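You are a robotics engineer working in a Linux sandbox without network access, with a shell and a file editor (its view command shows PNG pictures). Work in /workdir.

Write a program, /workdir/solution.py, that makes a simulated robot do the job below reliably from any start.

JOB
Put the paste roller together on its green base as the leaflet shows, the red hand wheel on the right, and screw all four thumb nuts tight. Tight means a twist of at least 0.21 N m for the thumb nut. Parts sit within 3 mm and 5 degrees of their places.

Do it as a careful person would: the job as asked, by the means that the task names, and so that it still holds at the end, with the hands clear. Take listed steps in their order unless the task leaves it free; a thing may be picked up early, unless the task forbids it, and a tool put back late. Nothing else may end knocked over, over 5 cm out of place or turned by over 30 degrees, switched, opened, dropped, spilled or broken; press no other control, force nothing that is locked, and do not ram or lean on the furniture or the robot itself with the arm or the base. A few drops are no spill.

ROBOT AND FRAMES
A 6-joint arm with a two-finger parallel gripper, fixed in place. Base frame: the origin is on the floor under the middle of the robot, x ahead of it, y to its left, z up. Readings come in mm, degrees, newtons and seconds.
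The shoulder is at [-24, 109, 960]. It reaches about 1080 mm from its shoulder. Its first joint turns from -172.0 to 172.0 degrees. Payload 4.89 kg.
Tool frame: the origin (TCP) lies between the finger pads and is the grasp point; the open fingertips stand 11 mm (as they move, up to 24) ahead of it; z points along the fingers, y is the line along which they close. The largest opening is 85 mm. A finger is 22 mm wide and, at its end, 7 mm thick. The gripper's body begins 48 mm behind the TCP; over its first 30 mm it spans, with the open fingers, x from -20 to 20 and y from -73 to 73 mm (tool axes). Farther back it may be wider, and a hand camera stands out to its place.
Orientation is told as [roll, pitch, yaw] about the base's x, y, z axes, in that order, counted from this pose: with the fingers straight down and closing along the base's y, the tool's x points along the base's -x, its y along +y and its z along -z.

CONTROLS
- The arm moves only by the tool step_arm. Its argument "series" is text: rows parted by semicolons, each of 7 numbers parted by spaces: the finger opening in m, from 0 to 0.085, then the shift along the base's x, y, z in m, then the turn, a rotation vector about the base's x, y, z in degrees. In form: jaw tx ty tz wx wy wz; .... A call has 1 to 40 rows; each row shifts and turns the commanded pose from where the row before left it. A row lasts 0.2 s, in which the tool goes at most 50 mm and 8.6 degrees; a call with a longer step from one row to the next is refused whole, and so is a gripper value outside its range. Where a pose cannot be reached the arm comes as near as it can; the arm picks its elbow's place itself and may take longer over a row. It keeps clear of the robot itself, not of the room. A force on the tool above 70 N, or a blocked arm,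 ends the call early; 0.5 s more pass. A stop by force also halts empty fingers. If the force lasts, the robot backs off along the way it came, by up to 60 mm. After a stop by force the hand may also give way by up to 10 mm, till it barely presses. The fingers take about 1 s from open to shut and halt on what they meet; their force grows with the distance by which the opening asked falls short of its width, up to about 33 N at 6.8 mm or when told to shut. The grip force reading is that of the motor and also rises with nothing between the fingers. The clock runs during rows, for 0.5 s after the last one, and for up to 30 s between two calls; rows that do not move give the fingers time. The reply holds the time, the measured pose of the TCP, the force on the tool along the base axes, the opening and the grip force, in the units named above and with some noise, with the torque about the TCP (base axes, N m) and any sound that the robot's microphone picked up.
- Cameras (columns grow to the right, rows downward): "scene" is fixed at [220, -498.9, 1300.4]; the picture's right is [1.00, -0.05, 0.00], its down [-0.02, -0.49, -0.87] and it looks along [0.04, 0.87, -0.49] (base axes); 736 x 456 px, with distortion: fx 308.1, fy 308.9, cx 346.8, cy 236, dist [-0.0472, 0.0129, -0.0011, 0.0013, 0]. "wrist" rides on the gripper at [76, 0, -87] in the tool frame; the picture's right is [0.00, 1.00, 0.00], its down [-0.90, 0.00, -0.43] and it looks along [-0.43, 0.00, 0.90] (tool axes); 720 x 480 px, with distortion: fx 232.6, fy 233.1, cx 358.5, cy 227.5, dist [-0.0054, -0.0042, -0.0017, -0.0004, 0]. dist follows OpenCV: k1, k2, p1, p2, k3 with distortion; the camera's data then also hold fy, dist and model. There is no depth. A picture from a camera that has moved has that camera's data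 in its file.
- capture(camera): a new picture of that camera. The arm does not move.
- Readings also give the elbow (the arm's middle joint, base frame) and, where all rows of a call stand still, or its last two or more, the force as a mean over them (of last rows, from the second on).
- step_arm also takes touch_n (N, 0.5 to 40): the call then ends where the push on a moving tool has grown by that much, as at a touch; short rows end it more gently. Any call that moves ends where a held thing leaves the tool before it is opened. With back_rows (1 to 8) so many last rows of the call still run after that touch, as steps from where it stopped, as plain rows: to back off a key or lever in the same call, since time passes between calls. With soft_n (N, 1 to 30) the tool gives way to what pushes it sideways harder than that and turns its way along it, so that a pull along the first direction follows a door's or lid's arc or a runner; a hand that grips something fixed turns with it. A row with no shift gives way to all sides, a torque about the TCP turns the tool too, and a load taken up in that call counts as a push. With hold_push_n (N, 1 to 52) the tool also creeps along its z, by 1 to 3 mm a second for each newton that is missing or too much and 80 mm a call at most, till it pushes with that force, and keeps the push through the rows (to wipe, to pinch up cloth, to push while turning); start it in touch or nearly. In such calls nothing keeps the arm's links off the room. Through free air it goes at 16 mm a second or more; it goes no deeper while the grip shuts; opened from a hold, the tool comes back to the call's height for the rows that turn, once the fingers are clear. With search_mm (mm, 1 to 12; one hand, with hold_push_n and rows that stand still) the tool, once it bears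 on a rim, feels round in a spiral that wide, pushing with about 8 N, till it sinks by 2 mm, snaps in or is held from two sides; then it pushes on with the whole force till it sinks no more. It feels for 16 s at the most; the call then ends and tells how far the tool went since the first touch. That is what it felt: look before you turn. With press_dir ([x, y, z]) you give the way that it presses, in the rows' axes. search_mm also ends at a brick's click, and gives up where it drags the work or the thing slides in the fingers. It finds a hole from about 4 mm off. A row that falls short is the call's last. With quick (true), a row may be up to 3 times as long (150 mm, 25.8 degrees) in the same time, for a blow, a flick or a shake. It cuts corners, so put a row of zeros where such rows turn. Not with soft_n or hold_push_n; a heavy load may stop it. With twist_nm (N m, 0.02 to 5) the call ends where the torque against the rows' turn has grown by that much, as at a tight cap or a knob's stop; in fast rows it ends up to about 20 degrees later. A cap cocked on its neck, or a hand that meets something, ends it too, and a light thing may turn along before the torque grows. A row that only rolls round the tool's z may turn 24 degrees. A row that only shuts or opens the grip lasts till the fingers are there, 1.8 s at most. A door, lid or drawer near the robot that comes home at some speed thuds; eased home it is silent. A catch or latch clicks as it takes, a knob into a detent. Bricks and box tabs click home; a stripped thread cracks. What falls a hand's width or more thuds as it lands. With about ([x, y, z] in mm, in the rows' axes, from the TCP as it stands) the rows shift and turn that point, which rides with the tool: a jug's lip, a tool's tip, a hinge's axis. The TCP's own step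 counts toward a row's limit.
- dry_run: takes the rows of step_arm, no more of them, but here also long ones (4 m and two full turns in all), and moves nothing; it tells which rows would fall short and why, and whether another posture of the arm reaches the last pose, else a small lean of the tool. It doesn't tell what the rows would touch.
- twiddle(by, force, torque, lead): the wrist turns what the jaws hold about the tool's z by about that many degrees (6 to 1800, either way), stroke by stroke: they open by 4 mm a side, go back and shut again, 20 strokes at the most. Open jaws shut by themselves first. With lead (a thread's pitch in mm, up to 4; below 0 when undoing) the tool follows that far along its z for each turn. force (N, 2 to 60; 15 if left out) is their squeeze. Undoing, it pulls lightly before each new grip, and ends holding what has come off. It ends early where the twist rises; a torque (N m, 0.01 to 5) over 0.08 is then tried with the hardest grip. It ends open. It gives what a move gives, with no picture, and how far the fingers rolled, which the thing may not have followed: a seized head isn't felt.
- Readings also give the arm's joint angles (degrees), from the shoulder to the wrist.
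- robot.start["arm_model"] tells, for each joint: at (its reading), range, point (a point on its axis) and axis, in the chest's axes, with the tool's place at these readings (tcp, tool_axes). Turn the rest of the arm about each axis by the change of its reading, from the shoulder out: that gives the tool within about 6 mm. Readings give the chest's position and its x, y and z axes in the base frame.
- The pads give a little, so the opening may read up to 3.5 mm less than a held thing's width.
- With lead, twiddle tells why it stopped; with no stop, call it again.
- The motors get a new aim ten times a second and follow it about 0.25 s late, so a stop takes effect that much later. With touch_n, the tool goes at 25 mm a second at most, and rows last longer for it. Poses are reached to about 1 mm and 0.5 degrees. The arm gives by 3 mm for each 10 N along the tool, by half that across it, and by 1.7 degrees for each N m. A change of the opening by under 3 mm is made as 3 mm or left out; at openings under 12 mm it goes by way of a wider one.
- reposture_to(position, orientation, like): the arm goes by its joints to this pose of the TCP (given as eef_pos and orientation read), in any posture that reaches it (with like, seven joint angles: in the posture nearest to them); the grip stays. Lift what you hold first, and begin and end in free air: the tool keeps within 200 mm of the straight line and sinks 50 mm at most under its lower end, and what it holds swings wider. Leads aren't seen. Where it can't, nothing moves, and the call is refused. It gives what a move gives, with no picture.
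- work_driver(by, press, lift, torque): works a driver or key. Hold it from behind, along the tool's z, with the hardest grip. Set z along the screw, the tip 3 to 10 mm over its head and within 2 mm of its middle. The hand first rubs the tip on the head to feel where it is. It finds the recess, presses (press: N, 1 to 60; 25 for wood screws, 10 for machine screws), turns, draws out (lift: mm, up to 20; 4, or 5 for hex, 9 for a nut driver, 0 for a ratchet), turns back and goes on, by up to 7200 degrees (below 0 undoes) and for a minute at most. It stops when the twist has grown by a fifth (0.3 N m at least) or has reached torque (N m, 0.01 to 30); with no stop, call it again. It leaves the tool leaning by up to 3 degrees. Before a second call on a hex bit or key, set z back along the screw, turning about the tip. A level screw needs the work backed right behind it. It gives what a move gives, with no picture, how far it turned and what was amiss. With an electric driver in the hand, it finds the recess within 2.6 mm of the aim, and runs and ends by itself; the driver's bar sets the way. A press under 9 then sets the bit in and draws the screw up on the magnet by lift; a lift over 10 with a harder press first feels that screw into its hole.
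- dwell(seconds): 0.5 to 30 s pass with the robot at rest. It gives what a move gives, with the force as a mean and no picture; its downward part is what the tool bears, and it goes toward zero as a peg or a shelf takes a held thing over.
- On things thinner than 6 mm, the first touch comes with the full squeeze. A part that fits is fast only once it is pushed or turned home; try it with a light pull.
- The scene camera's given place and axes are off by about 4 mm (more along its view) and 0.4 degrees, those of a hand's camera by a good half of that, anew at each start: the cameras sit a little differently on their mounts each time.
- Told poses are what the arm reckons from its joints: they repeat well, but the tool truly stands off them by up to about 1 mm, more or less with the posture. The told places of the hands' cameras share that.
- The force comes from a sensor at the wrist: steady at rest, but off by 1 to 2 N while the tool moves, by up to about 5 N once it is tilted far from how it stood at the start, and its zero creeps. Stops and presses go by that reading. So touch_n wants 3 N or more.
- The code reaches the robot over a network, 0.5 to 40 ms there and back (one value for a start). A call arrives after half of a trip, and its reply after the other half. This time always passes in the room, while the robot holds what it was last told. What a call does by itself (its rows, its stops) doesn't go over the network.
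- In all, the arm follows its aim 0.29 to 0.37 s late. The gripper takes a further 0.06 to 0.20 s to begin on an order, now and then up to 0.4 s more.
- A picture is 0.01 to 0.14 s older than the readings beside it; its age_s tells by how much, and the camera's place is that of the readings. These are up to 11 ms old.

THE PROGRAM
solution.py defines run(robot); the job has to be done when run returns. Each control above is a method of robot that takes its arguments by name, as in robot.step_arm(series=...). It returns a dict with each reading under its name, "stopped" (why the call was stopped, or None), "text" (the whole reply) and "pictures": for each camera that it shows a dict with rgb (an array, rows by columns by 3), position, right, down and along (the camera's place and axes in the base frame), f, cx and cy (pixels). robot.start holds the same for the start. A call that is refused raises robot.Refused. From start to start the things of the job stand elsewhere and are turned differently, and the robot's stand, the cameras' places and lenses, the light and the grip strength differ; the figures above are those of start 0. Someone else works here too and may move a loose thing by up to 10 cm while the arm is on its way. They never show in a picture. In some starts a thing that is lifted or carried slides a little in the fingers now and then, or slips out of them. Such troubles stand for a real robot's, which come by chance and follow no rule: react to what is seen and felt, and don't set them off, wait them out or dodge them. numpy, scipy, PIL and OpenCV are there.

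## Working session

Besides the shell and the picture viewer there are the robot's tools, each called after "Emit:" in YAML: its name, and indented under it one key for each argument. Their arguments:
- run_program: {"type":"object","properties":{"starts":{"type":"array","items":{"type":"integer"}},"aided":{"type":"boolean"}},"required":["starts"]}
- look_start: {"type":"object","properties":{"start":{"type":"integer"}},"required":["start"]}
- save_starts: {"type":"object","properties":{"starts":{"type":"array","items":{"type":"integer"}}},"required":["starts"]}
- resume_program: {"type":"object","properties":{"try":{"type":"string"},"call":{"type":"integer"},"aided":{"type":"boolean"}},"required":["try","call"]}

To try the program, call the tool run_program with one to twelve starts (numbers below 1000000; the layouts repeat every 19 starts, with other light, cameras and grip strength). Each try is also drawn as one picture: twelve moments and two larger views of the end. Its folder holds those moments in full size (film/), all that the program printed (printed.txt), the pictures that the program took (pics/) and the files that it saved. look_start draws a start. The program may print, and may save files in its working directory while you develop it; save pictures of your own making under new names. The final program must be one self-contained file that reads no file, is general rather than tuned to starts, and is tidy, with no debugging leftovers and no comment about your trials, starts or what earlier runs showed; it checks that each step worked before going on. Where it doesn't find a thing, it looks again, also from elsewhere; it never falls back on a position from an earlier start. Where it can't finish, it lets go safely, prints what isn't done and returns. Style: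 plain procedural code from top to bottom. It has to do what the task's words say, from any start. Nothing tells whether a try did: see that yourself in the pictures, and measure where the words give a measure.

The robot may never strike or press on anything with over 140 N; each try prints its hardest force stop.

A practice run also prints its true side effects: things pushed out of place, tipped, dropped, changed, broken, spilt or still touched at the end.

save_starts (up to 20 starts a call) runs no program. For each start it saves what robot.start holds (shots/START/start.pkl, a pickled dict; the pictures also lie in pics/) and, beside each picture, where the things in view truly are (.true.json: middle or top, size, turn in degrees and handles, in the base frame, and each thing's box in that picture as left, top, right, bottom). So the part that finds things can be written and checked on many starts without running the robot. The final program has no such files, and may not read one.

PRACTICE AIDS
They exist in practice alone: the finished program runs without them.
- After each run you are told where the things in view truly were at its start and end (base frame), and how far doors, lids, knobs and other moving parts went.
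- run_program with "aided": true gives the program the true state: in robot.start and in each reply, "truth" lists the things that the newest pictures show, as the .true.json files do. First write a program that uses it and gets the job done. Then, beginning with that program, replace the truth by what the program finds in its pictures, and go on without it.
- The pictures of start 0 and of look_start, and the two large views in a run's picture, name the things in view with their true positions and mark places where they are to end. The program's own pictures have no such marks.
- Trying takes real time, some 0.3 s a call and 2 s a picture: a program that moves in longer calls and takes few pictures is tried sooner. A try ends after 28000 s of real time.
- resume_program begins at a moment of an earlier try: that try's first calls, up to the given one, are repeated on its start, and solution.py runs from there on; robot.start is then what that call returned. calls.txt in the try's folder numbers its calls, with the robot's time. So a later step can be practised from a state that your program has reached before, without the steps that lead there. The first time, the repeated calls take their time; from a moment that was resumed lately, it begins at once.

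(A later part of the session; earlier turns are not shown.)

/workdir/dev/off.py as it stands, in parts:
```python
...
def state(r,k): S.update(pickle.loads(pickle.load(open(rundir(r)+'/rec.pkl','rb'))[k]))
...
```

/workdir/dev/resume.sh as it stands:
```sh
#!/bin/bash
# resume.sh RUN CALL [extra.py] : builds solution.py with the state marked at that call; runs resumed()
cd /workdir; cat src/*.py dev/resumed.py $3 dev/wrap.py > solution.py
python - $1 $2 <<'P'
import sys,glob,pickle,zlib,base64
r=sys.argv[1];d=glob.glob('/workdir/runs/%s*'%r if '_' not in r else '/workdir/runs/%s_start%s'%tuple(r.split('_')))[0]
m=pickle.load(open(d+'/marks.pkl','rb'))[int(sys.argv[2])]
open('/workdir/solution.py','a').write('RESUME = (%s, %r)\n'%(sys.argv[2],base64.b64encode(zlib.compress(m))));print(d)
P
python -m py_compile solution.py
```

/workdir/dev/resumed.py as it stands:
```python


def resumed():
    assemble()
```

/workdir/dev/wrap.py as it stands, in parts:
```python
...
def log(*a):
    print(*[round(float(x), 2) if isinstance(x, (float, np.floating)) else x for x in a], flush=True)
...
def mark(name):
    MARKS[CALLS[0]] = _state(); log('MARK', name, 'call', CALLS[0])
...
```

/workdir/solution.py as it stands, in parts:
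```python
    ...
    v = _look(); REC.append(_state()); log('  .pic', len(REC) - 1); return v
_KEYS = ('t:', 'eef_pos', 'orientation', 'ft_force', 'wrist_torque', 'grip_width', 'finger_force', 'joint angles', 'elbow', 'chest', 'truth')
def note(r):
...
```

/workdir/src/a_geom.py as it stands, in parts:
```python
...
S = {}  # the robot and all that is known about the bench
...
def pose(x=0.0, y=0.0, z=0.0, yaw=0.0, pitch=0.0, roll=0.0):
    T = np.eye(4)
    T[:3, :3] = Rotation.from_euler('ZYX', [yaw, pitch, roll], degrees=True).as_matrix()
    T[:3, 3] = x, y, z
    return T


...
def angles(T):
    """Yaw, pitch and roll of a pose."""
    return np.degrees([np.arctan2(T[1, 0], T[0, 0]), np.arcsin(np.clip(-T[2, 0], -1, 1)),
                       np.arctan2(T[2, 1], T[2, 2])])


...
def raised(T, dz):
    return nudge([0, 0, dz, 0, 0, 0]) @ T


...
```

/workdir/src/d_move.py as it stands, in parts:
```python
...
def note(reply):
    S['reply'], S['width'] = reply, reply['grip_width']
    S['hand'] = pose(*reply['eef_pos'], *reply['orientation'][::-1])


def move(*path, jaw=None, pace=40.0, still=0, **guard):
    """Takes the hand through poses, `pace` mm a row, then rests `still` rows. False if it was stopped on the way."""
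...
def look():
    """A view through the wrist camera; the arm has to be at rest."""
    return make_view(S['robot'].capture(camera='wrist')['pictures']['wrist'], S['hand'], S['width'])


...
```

View /workdir/runs/014_start7/film.png

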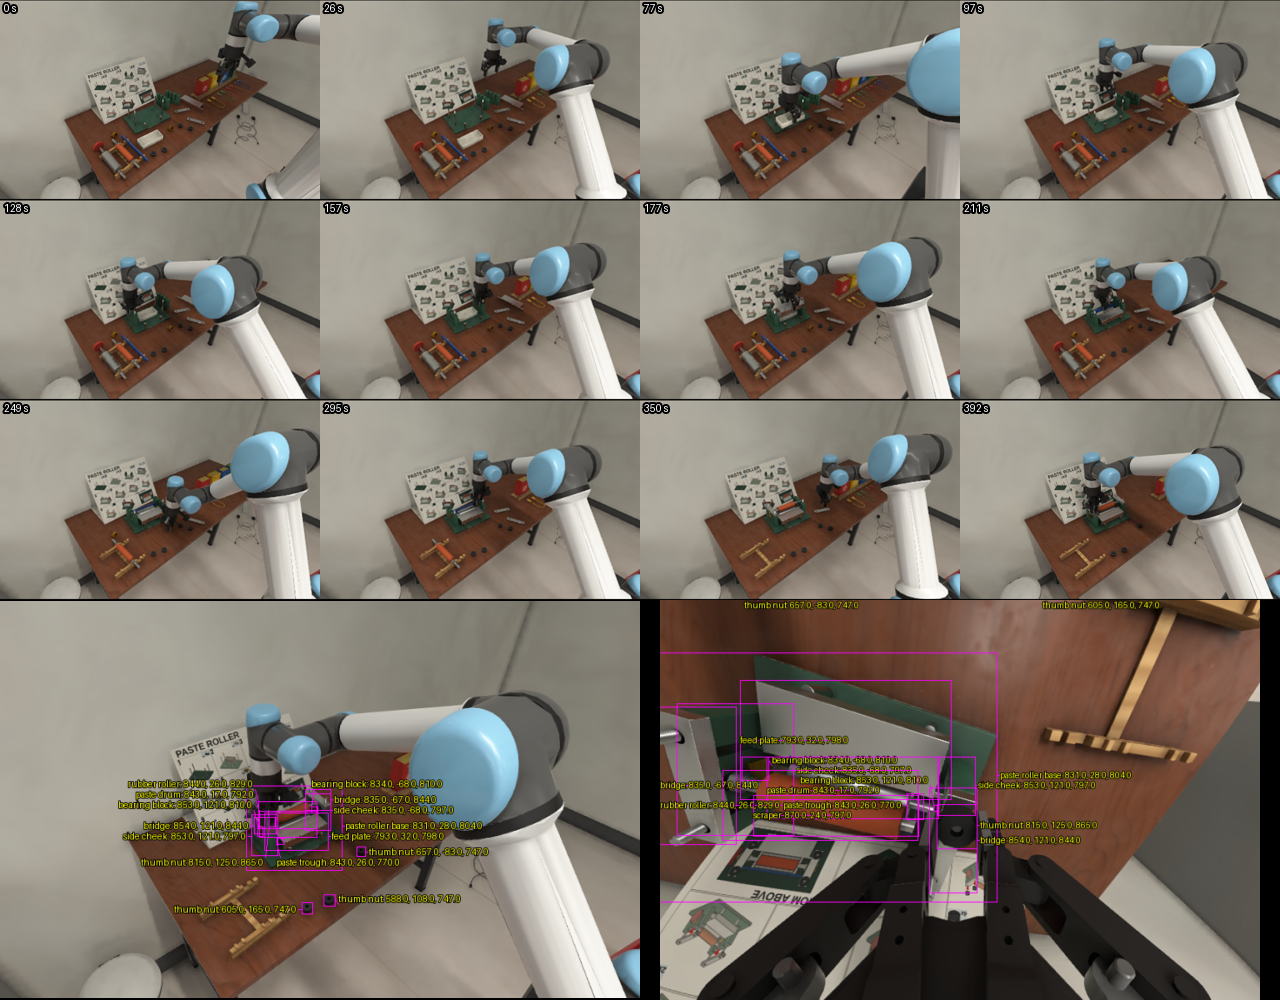

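```bash
cd /workdir && sed -i "s/'elbow', 'chest', 'truth')/'elbow', 'chest', 'truth', 'joints allow')/" dev/wrap.py && grep -v '^  \.' runs/014_start7/printed.txt | cut -c1-150; grep -i -E 'sound|heard|thud|click' runs/014_start7/printed.txt | cut -c1-300 | head
```

```text
MARK trough call 22
STEP trough 1.75 [ 0.    0.   27.27] [ 0. -0.  0.]
refit trough [ 0.4   0.69 -0.39] [-0.    0.   -0.01] 0.85 248
grip 58.0
held trough [0.13 0.06 0.9 ] [-0.    0.04  0.08] 0.75 184
held trough [-0.03  0.01  0.17] [ 0. -0.  0.] 0.77 184
held trough [-0.1   0.01  0.23] [ 0.   -0.09  0.  ] 0.72 184
assembly [0.11 0.14 1.17] [-0.   -0.   -0.05] 0.77 193
off [-0.6   0.01  9.49] [ 0.2  -0.06 -0.03]
down -2 [ 0.32 -0.4   2.39] [ 0.1   0.54 -0.03]
MARK stuck call 33
searched [-1.58 -0.5  -0.21] [-0.6  -1.06  0.36]
refit trough [-1.31 -0.38  0.95] [-0.01  0.01 -0.  ] 0.98 248
MARK cheek call 38
STEP cheek 0.04 [ 0.    0.   78.23] [ 0. -0.  0.]
refit cheek [ 0.44  0.23 -0.14] [ 0.   -0.    0.02] 0.94 172
grip 22.0
held cheek [0.07 0.09 0.05] [-0.   -0.12 -0.07] 0.87 154
held cheek [ 0.18  0.   -0.3 ] [-0.  -0.4 -0. ] 0.9 154
held cheek [ 0.28  0.   -0.39] [ 0.   -0.44 -0.  ] 0.9 154
assembly [-0.02 -0.26  0.76] [-0.    0.   -0.04] 0.81 566
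off [ -0.18   0.44 117.79] [ 0.1  -0.12 -0.09]
down -2 [ 0.31 -0.27 93.59] [ 0.1  -0.02  0.01]
MARK stuck call 49
searched [ 0.51 -0.27 13.69] [ 0.1  -0.12  0.01]
refit cheek [ 0.92 -0.55  0.  ] [ 0.14 -0.99 -0.1 ] 0.89 162
MARK cheek call 55
STEP cheek 1.32 [-15.     0.    78.23] [ 0. -0.  0.]
refit cheek [ 0.11 -0.04 -0.16] [ 0.   -0.    0.12] 0.94 190
grip 22.0
held cheek [ 0.59  0.01 -0.24] [ 0.09 -0.15 -0.02] 0.92 161
held cheek [ 0.28 -0.   -0.42] [ 0.01 -0.45 -0.  ] 0.96 160
held cheek [ 0.34 -0.   -0.51] [ 0.   -0.43 -0.01] 0.94 160
assembly [-0.56  0.37  0.59] [0.   0.   0.08] 0.87 803
off [ -0.56  -0.46 118.36] [-0.01  0.15  0.14]
down -2 [0.22 0.15 0.66] [-0.01  0.05  0.14]
refit cheek [ 0.59 -0.08 -0.29] [-0.27 -0.6   0.08] 0.93 153
MARK feed plate call 69
STEP feed plate 1.14 [ 0.    0.   28.72] [ 0. -0.  0.]
refit feed plate [ 0.56 -0.06 -0.27] [ 0.   -0.    0.04] 0.98 193
grip 56.0
held feed plate [ 0.31 -0.08  0.03] [-0.01  0.02  0.08] 0.88 131
held feed plate [ 0. -0. -0.] [-0.    0.03  0.  ] 0.88 131
held feed plate [ 0.04 -0.    0.04] [-0.   -0.04 -0.01] 0.98 131
assembly [ 0.02 -0.03  0.57] [-0.   -0.   -0.04] 0.78 442
off [-0.21 -0.63 56.16] [-0.01  0.22  0.17]
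down -2 [-0.31  0.09 -0.64] [-0.01  0.32  0.17]
refit feed plate [-0.27  0.13 -0.52] [ 0.15 -0.12  0.14] 0.99 163
MARK scraper call 83
STEP scraper 0.88 [ 0.    0.   31.51] [ 0. -0.  0.]
refit scraper [ 1.31  0.51 -0.24] [-0.    0.   -0.12] 0.86 126
grip 6.1
held scraper [-0.05 -0.01 -0.1 ] [-0.   -0.02 -0.02] 0.84 69
held scraper [-1.96  0.   -0.87] [ 0.   -2.74 -0.  ] 0.87 69
held scraper [-0.12  0.   -1.35] [0.   0.23 0.02] 0.91 87
assembly [0.07 0.27 0.69] [-0.   -0.   -0.11] 0.74 461
off [-0.34  0.41 55.72] [-0.2   0.18 -0.26]
down -2 [-0.44  0.03 -0.28] [-0.2   0.18 -0.16]
refit scraper [-0.29 -0.19 -0.56] [ 0.21 -0.38 -0.19] 0.99 169
MARK drum call 97
STEP drum 1.22 [ 0.    0.   17.96] [ 0. -0.  0.]
refit drum [ 1.09 -0.2  -0.37] [-0.    0.   -0.19] 0.71 227
grip 43.2
held drum [ 0.54 -0.08  0.27] [-0.01 -0.06 -0.05] 0.71 128
held drum [ 0.22 -0.01 -0.3 ] [-0.   -0.29 -0.  ] 0.72 132
held drum [ 0.95 -0.01 -3.01] [-0.    1.61  0.02] 0.7 146
assembly [-0.17  0.3   0.36] [ 0.   -0.   -0.06] 0.76 471
off [ 0.19 -0.34 58.97] [-0.31 -0.06 -0.15]
down 25 [ 0.02  0.28 25.37] [-0.31 -0.06 -0.15]
refit drum [-1.39  0.13  0.44] [ 1.23 -0.37 -0.46] 0.76 144
MARK block call 111
STEP block 0.12 [ 0.    0.   36.67] [-90.  -0.   0.]
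refit block [0.05 0.09 0.23] [ 0.   -0.    0.22] 0.93 154
grip 30.4
held block [0.95 0.03 0.13] [-0.02 -0.02 -0.03] 0.88 116
held block [-0.03  0.    0.01] [ 0.   -0.13 -0.  ] 0.9 101
held block [-0.29  0.    0.44] [ 0.   0.5 -0. ] 0.83 101
assembly [-0.   -0.17  1.2 ] [-0.    0.   -0.13] 0.77 962
off [-0.94  0.32 43.88] [-0.11 -0.02  0.24]
down -2 [-0.39  0.4   0.38] [-0.11 -0.02  0.24]
refit block [-0.24 -0.1   1.28] [ 0.03 -0.51  0.52] 0.98 65
MARK block call 125
STEP block 0.15 [ 0.    0.   36.67] [-90.  -0.   0.]
refit block [ 0.   -0.17  0.16] [-0.   -0.    0.09] 0.95 154
grip 30.4
held block [0.82 0.02 0.16] [-0.   -0.02 -0.02] 0.88 116
held block [-0.08  0.   -0.03] [-0.  -0.5 -0. ] 0.86 101
held block [-0.59  0.02  0.51] [ 0.01 -0.89 -0.  ] 0.82 101
assembly [-0.2   0.06  0.9 ] [ 0.   -0.    0.11] 0.68 1010
off [-0.19  0.01 43.82] [0.1  0.08 0.21]
down 6 [-0.07 -0.17  8.42] [-0.1  -0.02  0.21]
MARK stuck call 136
searched [0.73 1.53 6.22] [-1.2  -0.12 -0.09]
refit block [ 0.05 -0.41  0.67] [0.41 0.22 0.58] 0.84 64
MARK roller call 141
STEP roller 0.88 [ 0.    0.   15.67] [ 0. -0.  0.]
refit roller [ 1.01  0.19 -0.59] [0.   0.   0.01] 0.87 198
grip 29.6
held roller [-0.29 -0.08 -0.14] [-0.01 -0.07  0.04] 0.76 144
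held roller [-0.1  -0.   -0.04] [-0.   -0.14  0.  ] 0.78 148
held roller [-0.07  0.01 -0.12] [ 0.   -0.17 -0.01] 0.78 156
assembly [ 0.29 -0.17  0.85] [ 0.   -0.    0.06] 0.56 557
off [ 0.15 -0.02 21.86] [ 0.09 -0.07 -0.18]
down -2 [0.24 0.07 0.46] [-0.01 -0.07 -0.08]
refit roller [ 0.1   0.41 -0.17] [-0.35  0.05 -0.09] 0.7 179
MARK bridge call 155
STEP bridge 1.18 [ 0.    0.   26.73] [ 0. -0.  0.]
refit bridge [0.35 0.16 0.1 ] [ 0.   -0.   -0.04] 1.0 114
grip 22.0
held bridge [-0.06 -0.02  0.2 ] [-0.01  0.03  0.11] 1.0 91
held bridge [-0.2   0.    0.59] [0.   0.33 0.  ] 1.0 91
held bridge [-0.12 -0.    0.37] [-0.   0.2  0. ] 0.96 91
assembly [ 0.49 -0.25  1.26] [ 0.    0.   -0.06] 0.7 834
off [ 0.38 -0.24 35.73] [0.19 0.13 0.11]
down -2 [ 0.23 -0.18  0.03] [0.09 0.03 0.11]
refit bridge [ 0.83 -0.25  0.85] [ 0.17 -0.79  0.13] 0.87 97
MARK bridge call 169
STEP bridge 1.53 [ 0.    0.   26.73] [ 0. -0.  0.]
refit bridge [ 0.07 -0.14 -0.16] [-0.    0.    0.01] 1.0 114
grip 22.0
held bridge [-0.17 -0.    0.12] [-0.    0.03  0.03] 0.99 91
held bridge [-0.13  0.    0.43] [0.   0.31 0.  ] 0.99 91
held bridge [-0.02 -0.    0.15] [-0.    0.06  0.  ] 0.97 91
assembly [0.34 0.27 1.01] [0.   0.   0.28] 0.75 788
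off [ 0.56 -0.33 35.91] [ 0.2   0.03 -0.31]
down -2 [ 0.1  -0.18 12.41] [ 0.2   0.03 -0.31]
MARK stuck call 180
searched [-0.1   0.12  0.11] [ 0.2   0.23 -0.11]
refit bridge [0.51 0.47 0.14] [-0.06 -0.12  0.05] 0.94 97
MARK nut call 185
STEP nut 0.98 [ 0.    0.   26.91] [-36.  -0.   0.]
refit nut [ 0.43  0.23 -0.24] [0.  0.  3.4] 1.0 56
grip 26.7
held nut [ 0.32 -0.07  0.01] [0.   0.01 0.01] 1.0 44
held nut [ 0.05 -0.   -0.03] [0.   0.13 0.  ] 1.0 44
held nut [ 0.    0.   -0.02] [0.   0.16 0.  ] 0.84 44
assembly [ 0.15 -0.44  0.93] [-0.  0. -0.] 0.75 837
off [ 0.36  0.86 24.29] [ 0.1   0.1  -0.24]
down -2 [0.56 0.51 6.79] [ 0.2  -0.1  -0.14]
MARK nut on stud call 195
real 399.49 cpu 41.24
```

```bash
cd /workdir && sed "s/joints allow a turn about the tool's z of: \[[^]]*\]//" runs/014_start7/printed.txt | grep -E '^  \.(32|33|34|35|47|48|50|51|52|64|65|107|108|135|137|138|179|181) ' | cut -c1-330; cd dev; python - <<'E'
from off import *
state('014',-1)
for t in S['truth']: print({k:v for k,v in t.items() if k not in('box',)})
print(S['base']['pose'],S['table'])
E
```

```text
  .32 83.3 [843.9, 26.2, 784.6] [0.1, 0.5, 84.1] F [-0.4, -0.6, -0.7] T [0.1, -0.07, 0.01] w 58.0 24.7  stopped in row 4: TOUCH; the commanded pose now lies on the row's line, as far along as the tool got
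  .34 91.9 [842.0, 26.1, 782.0] [-0.6, -1.1, 84.5] F [0.6, -0.5, -0.2] T [0.03, 0.01, -0.03] w 58.0 24.9  the tool went since the first touch: [-1.7, -0.3, -2.7] stopped in row 2: it sank and bears again, or is held from two sides; the commanded pose is now the measured one
  .35 94.0 [842.0, 26.1, 782.0] [-0.6, -1.1, 84.5] F [0.0, -0.1, -0.6] T [0.02, 0.02, 0.0] w 65.2 0.0 
  .47 112.1 [853.0, 121.2, 951.4] [0.1, 0.0, -5.8] F [-0.7, -0.3, -3.4] T [0.03, -0.09, 0.01] w 22.0 21.6 
  .48 114.8 [853.2, 120.5, 927.2] [0.1, 0.1, -5.7] F [0.0, -0.8, -4.4] T [0.11, 0.0, 0.0] w 22.0 22.4  stopped in row 11: TOUCH; the commanded pose now lies on the row's line, as far along as the tool got
  .50 127.5 [853.4, 120.5, 847.3] [0.1, 0.0, -5.7] F [-0.2, -0.7, -3.4] T [0.1, -0.02, 0.02] w 22.0 22.1 
  .51 129.4 [852.8, 120.6, 833.9] [0.1, 0.0, -5.7] F [-1.4, 0.2, 1.9] T [-0.07, -0.31, -0.03] w 22.0 22.2 
  .52 131.6 [852.6, 120.6, 833.9] [0.1, 0.0, -5.7] F [-0.7, 0.1, -0.4] T [-0.02, -0.1, 0.01] w 28.7 0.1 
  .64 148.2 [817.7, -66.3, 952.1] [-0.1, 0.3, -5.5] F [-0.5, -0.3, -3.3] T [0.02, -0.01, 0.01] w 22.0 22.5 
  .65 156.8 [818.2, -65.9, 834.4] [-0.1, 0.2, -5.5] F [-0.7, -0.2, 3.5] T [0.12, 0.18, -0.02] w 22.0 22.4 
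  .107 234.6 [843.4, 27.7, 834.1] [-0.3, 0.0, -95.9] F [-0.3, -0.4, -4.1] T [0.12, -0.04, 0.01] w 43.5 20.7 
  .108 236.4 [843.4, 27.7, 833.9] [-0.3, 0.1, -95.9] F [0.2, 0.0, -0.1] T [-0.02, 0.05, 0.0] w 51.3 0.1 
  .135 283.0 [833.0, -68.0, 842.5] [-0.1, 0.0, -5.4] F [-1.3, 0.1, 3.6] T [0.04, -0.03, -0.02] w 30.4 21.9 
  .137 292.7 [833.8, -66.3, 840.3] [-1.2, -0.1, -5.7] F [-1.0, -2.0, -1.0] T [0.04, -0.08, 0.01] w 30.4 22.1  the tool went since the first touch: [0.9, 1.5, -2.1] stopped in row 2: it sank and bears again, or is held from two sides; the commanded pose is now the measured one
  .138 294.8 [833.8, -66.0, 840.5] [-1.1, -0.1, -5.8] F [-0.4, 0.7, -0.3] T [0.14, -0.06, -0.01] w 36.5 0.0 
  .179 364.1 [835.0, -67.9, 876.7] [0.2, 0.0, -5.8] F [-0.2, -0.5, 1.0] T [0.07, -0.03, 0.01] w 22.0 21.0  stopped in row 11: TOUCH; the commanded pose now lies on the row's line, as far along as the tool got
  .181 368.4 [834.8, -67.6, 864.4] [0.2, 0.2, -5.6] F [-0.7, 0.0, 0.9] T [0.01, -0.07, 0.01] w 22.0 20.8  the tool went since the first touch: [-0.1, 0.3, -12.1] stopped in row 2: it sank and bears again, or is held from two sides; the commanded pose is now the measured one
{'name': 'paste roller base', 'centre': [831.0, 28.0, 804.0], 'size': [250.0, 155.0, 129.0], 'yaw': -96.0, 'tilt': 0, 'foot_top_z': [740.0, 869.0]}
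{'name': 'side cheek', 'centre': [835.0, -68.0, 797.0], 'size': [22.0, 104.0, 82.0], 'yaw': -96.0, 'tilt': 0, 'foot_top_z': [756.0, 838.0]}
{'name': 'bearing block', 'centre': [834.0, -68.0, 810.0], 'size': [30.0, 24.0, 25.0], 'yaw': 84.0, 'tilt': 0, 'foot_top_z': [798.0, 823.0]}
{'name': 'bridge', 'centre': [835.0, -67.0, 844.0], 'size': [22.0, 104.0, 12.0], 'yaw': 84.0, 'tilt': 0, 'foot_top_z': [838.0, 850.0]}
{'name': 'side cheek', 'centre': [853.0, 121.0, 797.0], 'size': [22.0, 104.0, 82.0], 'yaw': -96.0, 'tilt': 0, 'foot_top_z': [756.0, 838.0]}
{'name': 'bearing block', 'centre': [853.0, 121.0, 810.0], 'size': [30.0, 24.0, 25.0], 'yaw': -96.0, 'tilt': 0, 'foot_top_z': [798.0, 823.0]}
{'name': 'bridge', 'centre': [854.0, 121.0, 844.0], 'size': [22.0, 104.0, 12.0], 'yaw': -96.0, 'tilt': 0, 'foot_top_z': [838.0, 850.0]}
{'name': 'paste trough', 'centre': [843.0, 26.0, 770.0], 'size': [130.0, 58.0, 28.0], 'yaw': -96.0, 'tilt': 0, 'foot_top_z': [756.0, 784.0]}
{'name': 'feed plate', 'centre': [793.0, 32.0, 798.0], 'size': [208.0, 56.0, 27.0], 'yaw': -96.0, 'tilt': 0, 'foot_top_z': [785.0, 812.0]}
{'name': 'paste drum', 'centre': [843.0, 17.0, 792.0], 'size': [233.0, 55.0, 55.0], 'yaw': -96.0, 'tilt': 0, 'foot_top_z': [764.0, 820.0]}
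{'name': 'rubber roller', 'centre': [844.0, 26.0, 829.0], 'size': [216.0, 30.0, 30.0], 'yaw': 84.0, 'tilt': 0, 'foot_top_z': [814.0, 844.0]}
{'name': 'scraper', 'centre': [870.0, 24.0, 797.0], 'size': [208.0, 6.0, 24.0], 'yaw': 84.0, 'tilt': 0, 'foot_top_z': [785.0, 809.0]}
{'name': 'thumb nut', 'centre': [605.0, 165.0, 747.0], 'size': [28.0, 28.0, 15.0], 'yaw': -123.0, 'tilt': 0, 'foot_top_z': [740.0, 755.0]}
{'name': 'thumb nut', 'centre': [588.0, 108.0, 747.0], 'size': [28.0, 28.0, 15.0], 'yaw': 64.0, 'tilt': 0, 'foot_top_z': [740.0, 755.0]}
{'name': 'thumb nut', 'centre': [815.0, 125.0, 865.0], 'size': [28.0, 28.0, 15.0], 'yaw': -9.0, 'tilt': 0, 'foot_top_z': [857.0, 872.0]}
{'name': 'thumb nut', 'centre': [657.0, -83.0, 747.0], 'size': [28.0, 28.0, 15.0], 'yaw': -96.0, 'tilt': 0, 'foot_top_z': [740.0, 755.0]}
[[ -0.1    0.99  -0.   843.42]
 [ -0.99  -0.1   -0.    26.6 ]
 [ -0.     0.     1.   739.67]
 [  0.     0.     0.     1.  ]] 739.6748967495147
```

```bash
cd /workdir
cat > dev/x2.py <<'E'


def truth_nut():
    look()
    log([(t['centre'], t['yaw'], t['tilt'], t['foot_top_z']) for t in S['truth'] if t['name'] == 'thumb nut' and t['centre'][2] > 800])
def resumed():
    r = S['robot']
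    for k in range(6):
        note(r.twiddle(by=500, force=15, torque=0.35, lead=1.25))
        if k == 0: log(S['reply']['text'])
        truth_nut()
E
dev/resume.sh 014 195 dev/x2.py
```

```text
/workdir/runs/014_start7
```

Emit:
resume_program:
  try: "014_start7"
  call: 195
  aided: true

```text
start 7: the program ran to its end; ended at 586 s after 12 calls; force stops 0; side effects: none; picture: runs/015_start7/film.png
truly, at the start (base frame, mm): paste roller base middle [831.0, 28.0, 804.0], turned -96.0 degrees; side cheek middle [865.0, -132.0, 781.0], turned -89.0 degrees; bearing block middle [831.0, 257.0, 753.0], turned 117.0 degrees; bridge middle [745.0, -193.0, 746.0], turned 158.0 degrees; side cheek middle [856.0, -210.0, 781.0], turned -73.0 degrees; bearing block middle [676.0, -18.0, 753.0], turned -73.0 degrees; bridge middle [626.0, -184.0, 746.0], turned -63.0 degrees; paste trough middle [684.0, 121.0, 754.0], turned -96.0 degrees; feed plate middle [760.0, -304.0, 753.0], turned 8.0 degrees; paste drum middle [687.0, 355.0, 772.0], turned 4.0 degrees; rubber roller middle [684.0, 279.0, 772.0], turned 4.0 degrees; scraper middle [687.0, 225.0, 762.0], turned 4.0 degrees; thumb nut middle [605.0, 165.0, 747.0], turned -123.0 degrees; thumb nut middle [588.0, 108.0, 747.0], turned 64.0 degrees; thumb nut middle [604.0, -111.0, 747.0], turned -17.0 degrees; thumb nut middle [657.0, -83.0, 747.0], turned -96.0 degrees
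truly, at the end (base frame, mm): paste roller base middle [831.0, 28.0, 804.0], turned -96.0 degrees; side cheek middle [835.0, -68.0, 797.0], turned -96.0 degrees; bearing block middle [834.0, -68.0, 810.0], turned 84.0 degrees; bridge middle [835.0, -67.0, 844.0], turned 84.0 degrees; side cheek middle [853.0, 121.0, 797.0], turned -96.0 degrees; bearing block middle [853.0, 121.0, 810.0], turned -96.0 degrees; bridge middle [854.0, 121.0, 844.0], turned -96.0 degrees; paste trough middle [843.0, 26.0, 770.0], turned -96.0 degrees; feed plate middle [793.0, 32.0, 798.0], turned -96.0 degrees; paste drum middle [843.0, 17.0, 792.0], turned -96.0 degrees; rubber roller middle [844.0, 26.0, 829.0], turned 84.0 degrees; scraper middle [870.0, 24.0, 797.0], turned 84.0 degrees; thumb nut middle [605.0, 165.0, 747.0], turned -123.0 degrees; thumb nut middle [588.0, 108.0, 747.0], turned 64.0 degrees; thumb nut middle [815.0, 125.0, 857.0], turned -29.0 degrees; thumb nut middle [657.0, -83.0, 747.0], turned -96.0 degrees
  .195 391.9 [815.6, 125.0, 883.4] [0.2, -0.1, 12.1] F [-0.5, -1.2, -0.3] T [0.27, -0.15, 0.04] w 26.1 23.8 stopped in row 9: TOUCH; the commanded pose now lies on the row's line, as far along as the tool got
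  .196 423.0 [814.9, 125.2, 881.6] [0.3, -0.6, -127.9] F [-0.4, -0.7, -0.7] T [0.09, -0.03, 0.01] w 39.1 0.1 fingers rolled: 500.0 strokes: 4
t: 423.0
eef_pos: [814.9, 125.2, 881.6]
orientation: [0.3, -0.6, -127.9]
ft_force: [-0.4, -0.7, -0.7]
mean force: [-0.58, -0.55, -0.66]
wrist_torque: [0.09, -0.03, 0.01]
grip_width: 39.1
finger_force: 0.1
joint angles: [-0.5, 43.1, 0.0, 68.8, 111.8, 90.7, 127.4]
elbow: [351.0, 5.1, 1270.0]
chest position: [0.2, 0.1, 959.9]
chest axes: [[1.0, 0.0, 0.0], [0.0, 1.0, 0.0], [0.0, 0.0, 1.0]]
fingers rolled: 500.0
strokes: 4
  .pic 0
[([815.0, 125.0, 863.0], -150.0, 0, [856.0, 871.0])]
  .198 464.2 [815.0, 125.4, 880.4] [0.0, -0.5, -87.9] F [-0.7, -0.3, -0.5] T [0.04, -0.08, 0.01] w 39.1 0.0 fingers rolled: 500.0 strokes: 4
  .pic 1
[([815.0, 125.0, 861.0], 70.0, 0, [854.0, 869.0])]
  .200 505.4 [814.9, 125.4, 878.6] [-0.3, -0.1, -47.9] F [-0.1, -0.8, -0.4] T [0.1, -0.01, -0.01] w 39.1 0.1 fingers rolled: 500.0 strokes: 4
  .pic 2
[([815.0, 125.0, 860.0], -71.0, 0, [852.0, 867.0])]
  .202 547.2 [814.6, 125.2, 877.1] [-1.2, 0.0, -8.1] F [-0.5, -1.2, -0.3] T [0.18, -0.06, 0.01] w 39.1 0.2 fingers rolled: 500.0 strokes: 5
  .pic 3
[([815.0, 125.0, 858.0], 149.0, 0, [850.0, 865.0])]
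  .204 573.0 [814.8, 125.1, 876.6] [-0.8, 0.4, -3.2] F [-1.2, 0.2, -1.1] T [-0.03, -0.15, 0.0] w 39.1 0.0 fingers rolled: 161.0 strokes: 4 stopped: the twist at the wrist rose to the torque asked for
  .pic 4
[([815.0, 125.0, 857.0], -28.0, 0, [850.0, 865.0])]
  .206 585.5 [814.5, 125.0, 876.7] [-0.4, 0.3, -5.8] F [-0.7, 0.1, -1.0] T [-0.01, -0.09, 0.0] w 39.1 0.1 fingers rolled: 0.0 strokes: 2 stopped: the twist at the wrist rose to the torque asked for
  .pic 5
[([815.0, 125.0, 857.0], -29.0, 0, [850.0, 865.0])]
real 303.63 cpu 1.2
```

```bash
cd /workdir && cat > dev/x2.py <<'E'


def truth_nut():
    look()
    log([(t['centre'], t['yaw'], t['tilt'], t['foot_top_z']) for t in S['truth'] if t['name'] == 'thumb nut' and t['centre'][2] > 800])
def raw(jaw, n, w, dz=0, **k):
    note(S['robot'].step_arm(series='; '.join(['%.4f 0 0 %.4f 0 0 %.2f' % (jaw / 1000, dz / 1000, w)] * n), **k))
    return not S['reply']['stopped']
def resumed():
    S['aim'] = S['hand']
    H = pose(*S['hand'][:3, 3], angles(S['hand'])[0])
    move(raised(H, -1), still=2)
    raw(22, 5, -21.6, -0.1, twist_nm=0.15)
    for k in range(9):
        raw(35, 1, 0); raw(35, 10, 21.6); raw(24, 1, 0); raw(24, 10, -21.6, -0.1 * (k % 4 > 0), twist_nm=0.15)
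        if k % 4 == 0: truth_nut()
    raw(35, 1, 0); raw(35, 10, 21.6); raw(15, 1, 0)
    for k in range(12):
        if not raw(15, 5, -3, twist_nm=0.1): break
    truth_nut(); mark('snug')
    for k in range(10):
        raw(15, 2, -1.5)
    truth_nut()
    for k in range(5):
        raw(0, 4, -2)
    truth_nut()
E
dev/resume.sh 014 195 dev/x2.py
```

```text
/workdir/runs/014_start7
```

Emit:
resume_program:
  try: "014_start7"
  call: 195
  aided: true

```text
start 7: the program ran to its end; ended at 506 s after 69 calls; force stops 0; side effects: glr nut10 is still touched; picture: runs/016_start7/film.png
truly, at the start (base frame, mm): paste roller base middle [831.0, 28.0, 804.0], turned -96.0 degrees; side cheek middle [865.0, -132.0, 781.0], turned -89.0 degrees; bearing block middle [831.0, 257.0, 753.0], turned 117.0 degrees; bridge middle [745.0, -193.0, 746.0], turned 158.0 degrees; side cheek middle [856.0, -210.0, 781.0], turned -73.0 degrees; bearing block middle [676.0, -18.0, 753.0], turned -73.0 degrees; bridge middle [626.0, -184.0, 746.0], turned -63.0 degrees; paste trough middle [684.0, 121.0, 754.0], turned -96.0 degrees; feed plate middle [760.0, -304.0, 753.0], turned 8.0 degrees; paste drum middle [687.0, 355.0, 772.0], turned 4.0 degrees; rubber roller middle [684.0, 279.0, 772.0], turned 4.0 degrees; scraper middle [687.0, 225.0, 762.0], turned 4.0 degrees; thumb nut middle [605.0, 165.0, 747.0], turned -123.0 degrees; thumb nut middle [588.0, 108.0, 747.0], turned 64.0 degrees; thumb nut middle [604.0, -111.0, 747.0], turned -17.0 degrees; thumb nut middle [657.0, -83.0, 747.0], turned -96.0 degrees
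truly, at the end (base frame, mm): paste roller base middle [831.0, 28.0, 804.0], turned -96.0 degrees; side cheek middle [835.0, -68.0, 797.0], turned -96.0 degrees; bearing block middle [834.0, -68.0, 810.0], turned 84.0 degrees; bridge middle [835.0, -68.0, 844.0], turned 84.0 degrees; side cheek middle [853.0, 121.0, 797.0], turned -96.0 degrees; bearing block middle [853.0, 121.0, 810.0], turned -96.0 degrees; bridge middle [854.0, 121.0, 844.0], turned -96.0 degrees; paste trough middle [843.0, 26.0, 770.0], turned -96.0 degrees; feed plate middle [793.0, 32.0, 798.0], turned -96.0 degrees; paste drum middle [843.0, 17.0, 792.0], turned -96.0 degrees; rubber roller middle [844.0, 26.0, 829.0], turned 84.0 degrees; scraper middle [870.0, 24.0, 797.0], turned 84.0 degrees; thumb nut middle [605.0, 165.0, 747.0], turned -123.0 degrees; thumb nut middle [588.0, 108.0, 747.0], turned 64.0 degrees; thumb nut middle [815.0, 125.0, 857.0], turned -35.0 degrees; thumb nut middle [657.0, -83.0, 747.0], turned -96.0 degrees
, -0.9] T [0.08, -0.07, 0.03] w 26.1 24.7
  .242 479.0 [814.8, 124.6, 875.4] [-0.2, 0.0, 75.2] F [-0.3, -0.2, -0.6] T [0.04, -0.02, 0.03] w 26.1 24.8
  .243 480.6 [814.8, 124.7, 875.4] [-0.2, 0.0, 60.0] F [-0.4, -1.0, -2.1] T [0.15, -0.05, 0.02] w 26.1 24.9
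  .244 483.1 [814.8, 124.7, 875.4] [-0.2, 0.0, 45.3] F [-0.7, -0.2, -0.7] T [0.04, -0.04, 0.01] w 26.1 25.3
  .245 484.8 [814.7, 124.8, 875.3] [-0.3, 0.1, 30.2] F [-3.7, 1.9, -3.0] T [-0.05, -0.14, 0.06] w 26.1 25.3
  .246 486.5 [814.8, 124.9, 875.3] [-0.4, 0.2, 18.0] F [-3.3, 0.4, -0.3] T [0.13, -0.24, -0.12] w 26.1 24.7 stopped in row 5: the torque grew by the amount asked; the commanded pose is now the measured one
  .pic 3
[([815.0, 125.0, 857.0], -5.0, 0, [850.0, 865.0])]
MARK snug call 247
  .248 488.5 [814.7, 124.9, 875.3] [-0.3, 0.1, 15.4] F [-1.9, -0.8, 2.4] T [-0.03, 0.01, 0.09] w 26.1 24.9
  .249 489.5 [814.7, 124.9, 875.3] [-0.3, 0.1, 13.0] F [-2.6, 0.2, 2.5] T [-0.16, -0.15, 0.21] w 26.1 25.3
  .250 490.6 [814.7, 124.9, 875.3] [-0.2, 0.1, 9.7] F [-0.1, -1.0, 1.7] T [0.46, -0.04, 0.2] w 26.1 24.9
  .251 491.6 [814.7, 124.9, 875.2] [-0.2, 0.1, 6.9] F [-0.9, -0.1, 2.6] T [-0.09, -0.01, 0.33] w 26.1 24.8
  .252 492.7 [814.7, 124.9, 875.2] [-0.3, 0.1, 4.0] F [0.4, -1.4, 1.7] T [0.22, 0.06, 0.28] w 26.1 24.6
  .253 493.7 [814.7, 125.0, 875.2] [-0.3, 0.1, 1.2] F [-0.2, -1.3, 2.7] T [0.3, -0.03, 0.32] w 26.1 24.4
  .254 494.8 [814.7, 125.0, 875.2] [-0.3, 0.1, -1.8] F [0.5, -1.3, 2.2] T [0.18, 0.06, 0.44] w 26.1 24.8
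  .255 495.8 [814.7, 125.0, 875.2] [-0.4, 0.1, -4.7] F [0.2, -1.5, 2.6] T [0.13, 0.02, 0.47] w 26.1 24.5
  .256 496.9 [814.7, 125.0, 875.1] [-0.4, 0.0, -7.8] F [0.5, -0.2, 2.3] T [-0.01, -0.06, 0.54] w 26.1 25.0
  .257 497.9 [814.6, 125.1, 875.1] [-0.4, 0.0, -10.4] F [-0.4, -1.4, 2.9] T [0.17, -0.12, 0.62] w 26.1 25.2
  .pic 4
[([815.0, 125.0, 857.0], -31.0, 0, [850.0, 865.0])]
  .259 499.4 [813.8, 125.2, 874.7] [-0.5, 0.2, -18.7] F [-2.2, 1.6, 2.1] T [0.0, 0.07, 0.43] w 26.7 24.8
  .260 500.9 [814.5, 125.5, 873.9] [-0.6, 0.1, -27.1] F [0.0, -0.4, -0.8] T [0.19, -0.01, 0.36] w 27.5 24.6
  .261 503.2 [814.7, 125.3, 873.6] [-0.3, 0.2, -35.4] F [-0.8, -1.2, -0.4] T [0.11, 0.02, 0.13] w 28.1 24.8
  .262 504.6 [814.9, 125.1, 873.6] [-0.2, 0.1, -43.4] F [1.4, -2.1, -0.6] T [0.07, -0.14, 0.18] w 27.5 25.1
  .263 506.1 [815.1, 124.8, 873.7] [-0.1, 0.0, -51.3] F [2.0, -2.3, -0.6] T [-0.05, -0.08, 0.04] w 26.7 25.2
  .pic 5
[([815.0, 125.0, 857.0], -35.0, 0, [850.0, 865.0])]
real 208.53 cpu 1.25
```

```bash
cd /workdir && head -52 runs/016_start7/printed.txt | grep -v 'w 3[45]' | cut -c1-170
```

```text
  .195 391.9 [815.6, 125.0, 883.4] [0.2, -0.1, 12.1] F [-0.5, -1.2, -0.3] T [0.27, -0.15, 0.04] w 26.1 23.8 stopped in row 9: TOUCH; the commanded pose now lies on the ro
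  .196 393.1 [815.5, 125.0, 883.4] [0.1, -0.2, 12.1] F [1.7, 0.2, 1.3] T [0.55, 0.0, 0.04] w 26.1 23.3
  .197 394.8 [814.7, 124.5, 882.9] [0.0, -0.1, -96.1] F [-1.1, 0.8, 2.4] T [-0.06, -0.04, 0.02] w 26.1 23.1
  .200 399.9 [815.3, 124.7, 881.9] [0.0, 0.0, 120.0] F [-0.1, -0.4, -0.7] T [0.05, 0.0, 0.0] w 27.3 18.0
  .201 402.6 [814.9, 125.3, 881.0] [-0.1, 0.0, -96.0] F [-2.7, 0.5, -1.7] T [0.15, -0.08, 0.02] w 27.3 18.1
  .pic 0
[([815.0, 125.0, 864.0], 27.0, 0, [856.0, 871.0])]
  .205 407.8 [815.0, 124.5, 881.9] [-0.3, 0.0, 120.2] F [-0.7, 0.0, -1.2] T [-0.02, -0.07, -0.02] w 28.1 18.8
  .206 410.6 [815.1, 125.3, 881.3] [-0.2, 0.1, -96.0] F [0.1, 0.0, -0.7] T [0.08, 0.09, 0.03] w 28.1 18.4
  .209 415.5 [815.1, 124.3, 881.2] [-0.1, -0.1, 120.3] F [-0.3, -1.5, -0.6] T [0.1, 0.06, -0.03] w 27.5 18.9
  .210 418.2 [815.1, 125.4, 880.6] [0.0, 0.0, -96.2] F [-1.4, 2.6, 1.0] T [0.1, -0.07, 0.02] w 27.5 18.6
  .213 423.3 [815.1, 124.5, 880.0] [-0.2, -0.1, 120.3] F [-0.8, -0.5, -0.9] T [0.08, -0.08, -0.01] w 27.3 19.0
  .214 426.0 [815.0, 125.5, 879.5] [-0.4, 0.0, -95.9] F [-2.4, 1.4, -1.0] T [0.04, -0.04, 0.03] w 27.3 18.4
  .217 431.0 [815.0, 124.7, 878.9] [-0.1, 0.0, 120.3] F [-0.8, -0.3, -0.8] T [0.04, -0.09, -0.02] w 26.1 19.2
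  .218 434.6 [815.0, 125.3, 878.5] [-0.2, -0.1, -96.1] F [-0.3, 0.3, -0.4] T [-0.05, -0.01, -0.02] w 26.1 18.7
  .pic 1
[([815.0, 125.0, 861.0], -118.0, 0, [853.0, 868.0])]
  .222 440.9 [815.4, 124.3, 878.8] [-0.2, 0.2, 120.3] F [-0.2, -0.2, -0.2] T [0.02, 0.0, 0.02] w 27.3 18.7
  .223 443.5 [815.0, 125.5, 878.0] [-0.2, 0.3, -96.1] F [-1.6, 2.6, -0.5] T [0.12, -0.2, 0.02] w 27.3 18.3
  .226 449.1 [815.0, 124.6, 877.8] [-0.1, 0.0, 120.1] F [-0.3, -1.4, -0.6] T [0.19, -0.01, 0.0] w 28.1 18.6
  .227 451.8 [815.0, 125.2, 876.9] [-0.1, 0.1, -95.9] F [-0.7, 0.2, -0.9] T [-0.01, -0.02, 0.04] w 28.1 18.9
  .230 457.5 [815.2, 124.3, 876.6] [-0.1, 0.0, 120.0] F [-1.1, -0.4, -0.8] T [0.11, -0.12, 0.03] w 28.1 17.9
  .231 460.2 [815.3, 125.6, 875.9] [-0.2, 0.1, -96.0] F [-0.9, 2.9, -0.8] T [0.05, -0.05, 0.03] w 28.1 19.2
  .234 464.9 [815.0, 124.6, 876.0] [-0.2, 0.0, 120.2] F [-0.3, 0.1, -0.2] T [-0.12, -0.04, -0.03] w 27.3 18.7
  .235 468.4 [815.1, 125.2, 875.1] [-0.4, 0.2, -96.0] F [-2.9, 0.7, -0.5] T [0.08, 0.0, 0.04] w 27.3 18.3
  .pic 2
[([815.0, 125.0, 858.0], 97.0, 0, [850.0, 865.0])]
  .239 474.0 [815.1, 124.6, 875.5] [-0.1, 0.0, 120.2] F [-1.4, -0.4, -0.6] T [0.05, -0.17, 0.03] w 26.1 24.8
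  .240 475.7 [815.0, 124.6, 875.5] [-0.1, 0.0, 105.3] F [-0.7, -0.7, -1.0] T [0.11, -0.08, 0.03] w 26.1 25.0
  .241 477.3 [814.9, 124.6, 875.4] [-0.1, 0.0, 90.0] F [-0.7, -0.5, -0.9] T [0.08, -0.07, 0.03] w 26.1 24.7
  .242 479.0 [814.8, 124.6, 875.4] [-0.2, 0.0, 75.2] F [-0.3, -0.2, -0.6] T [0.04, -0.02, 0.03] w 26.1 24.8
  .243 480.6 [814.8, 124.7, 875.4] [-0.2, 0.0, 60.0] F [-0.4, -1.0, -2.1] T [0.15, -0.05, 0.02] w 26.1 24.9
```

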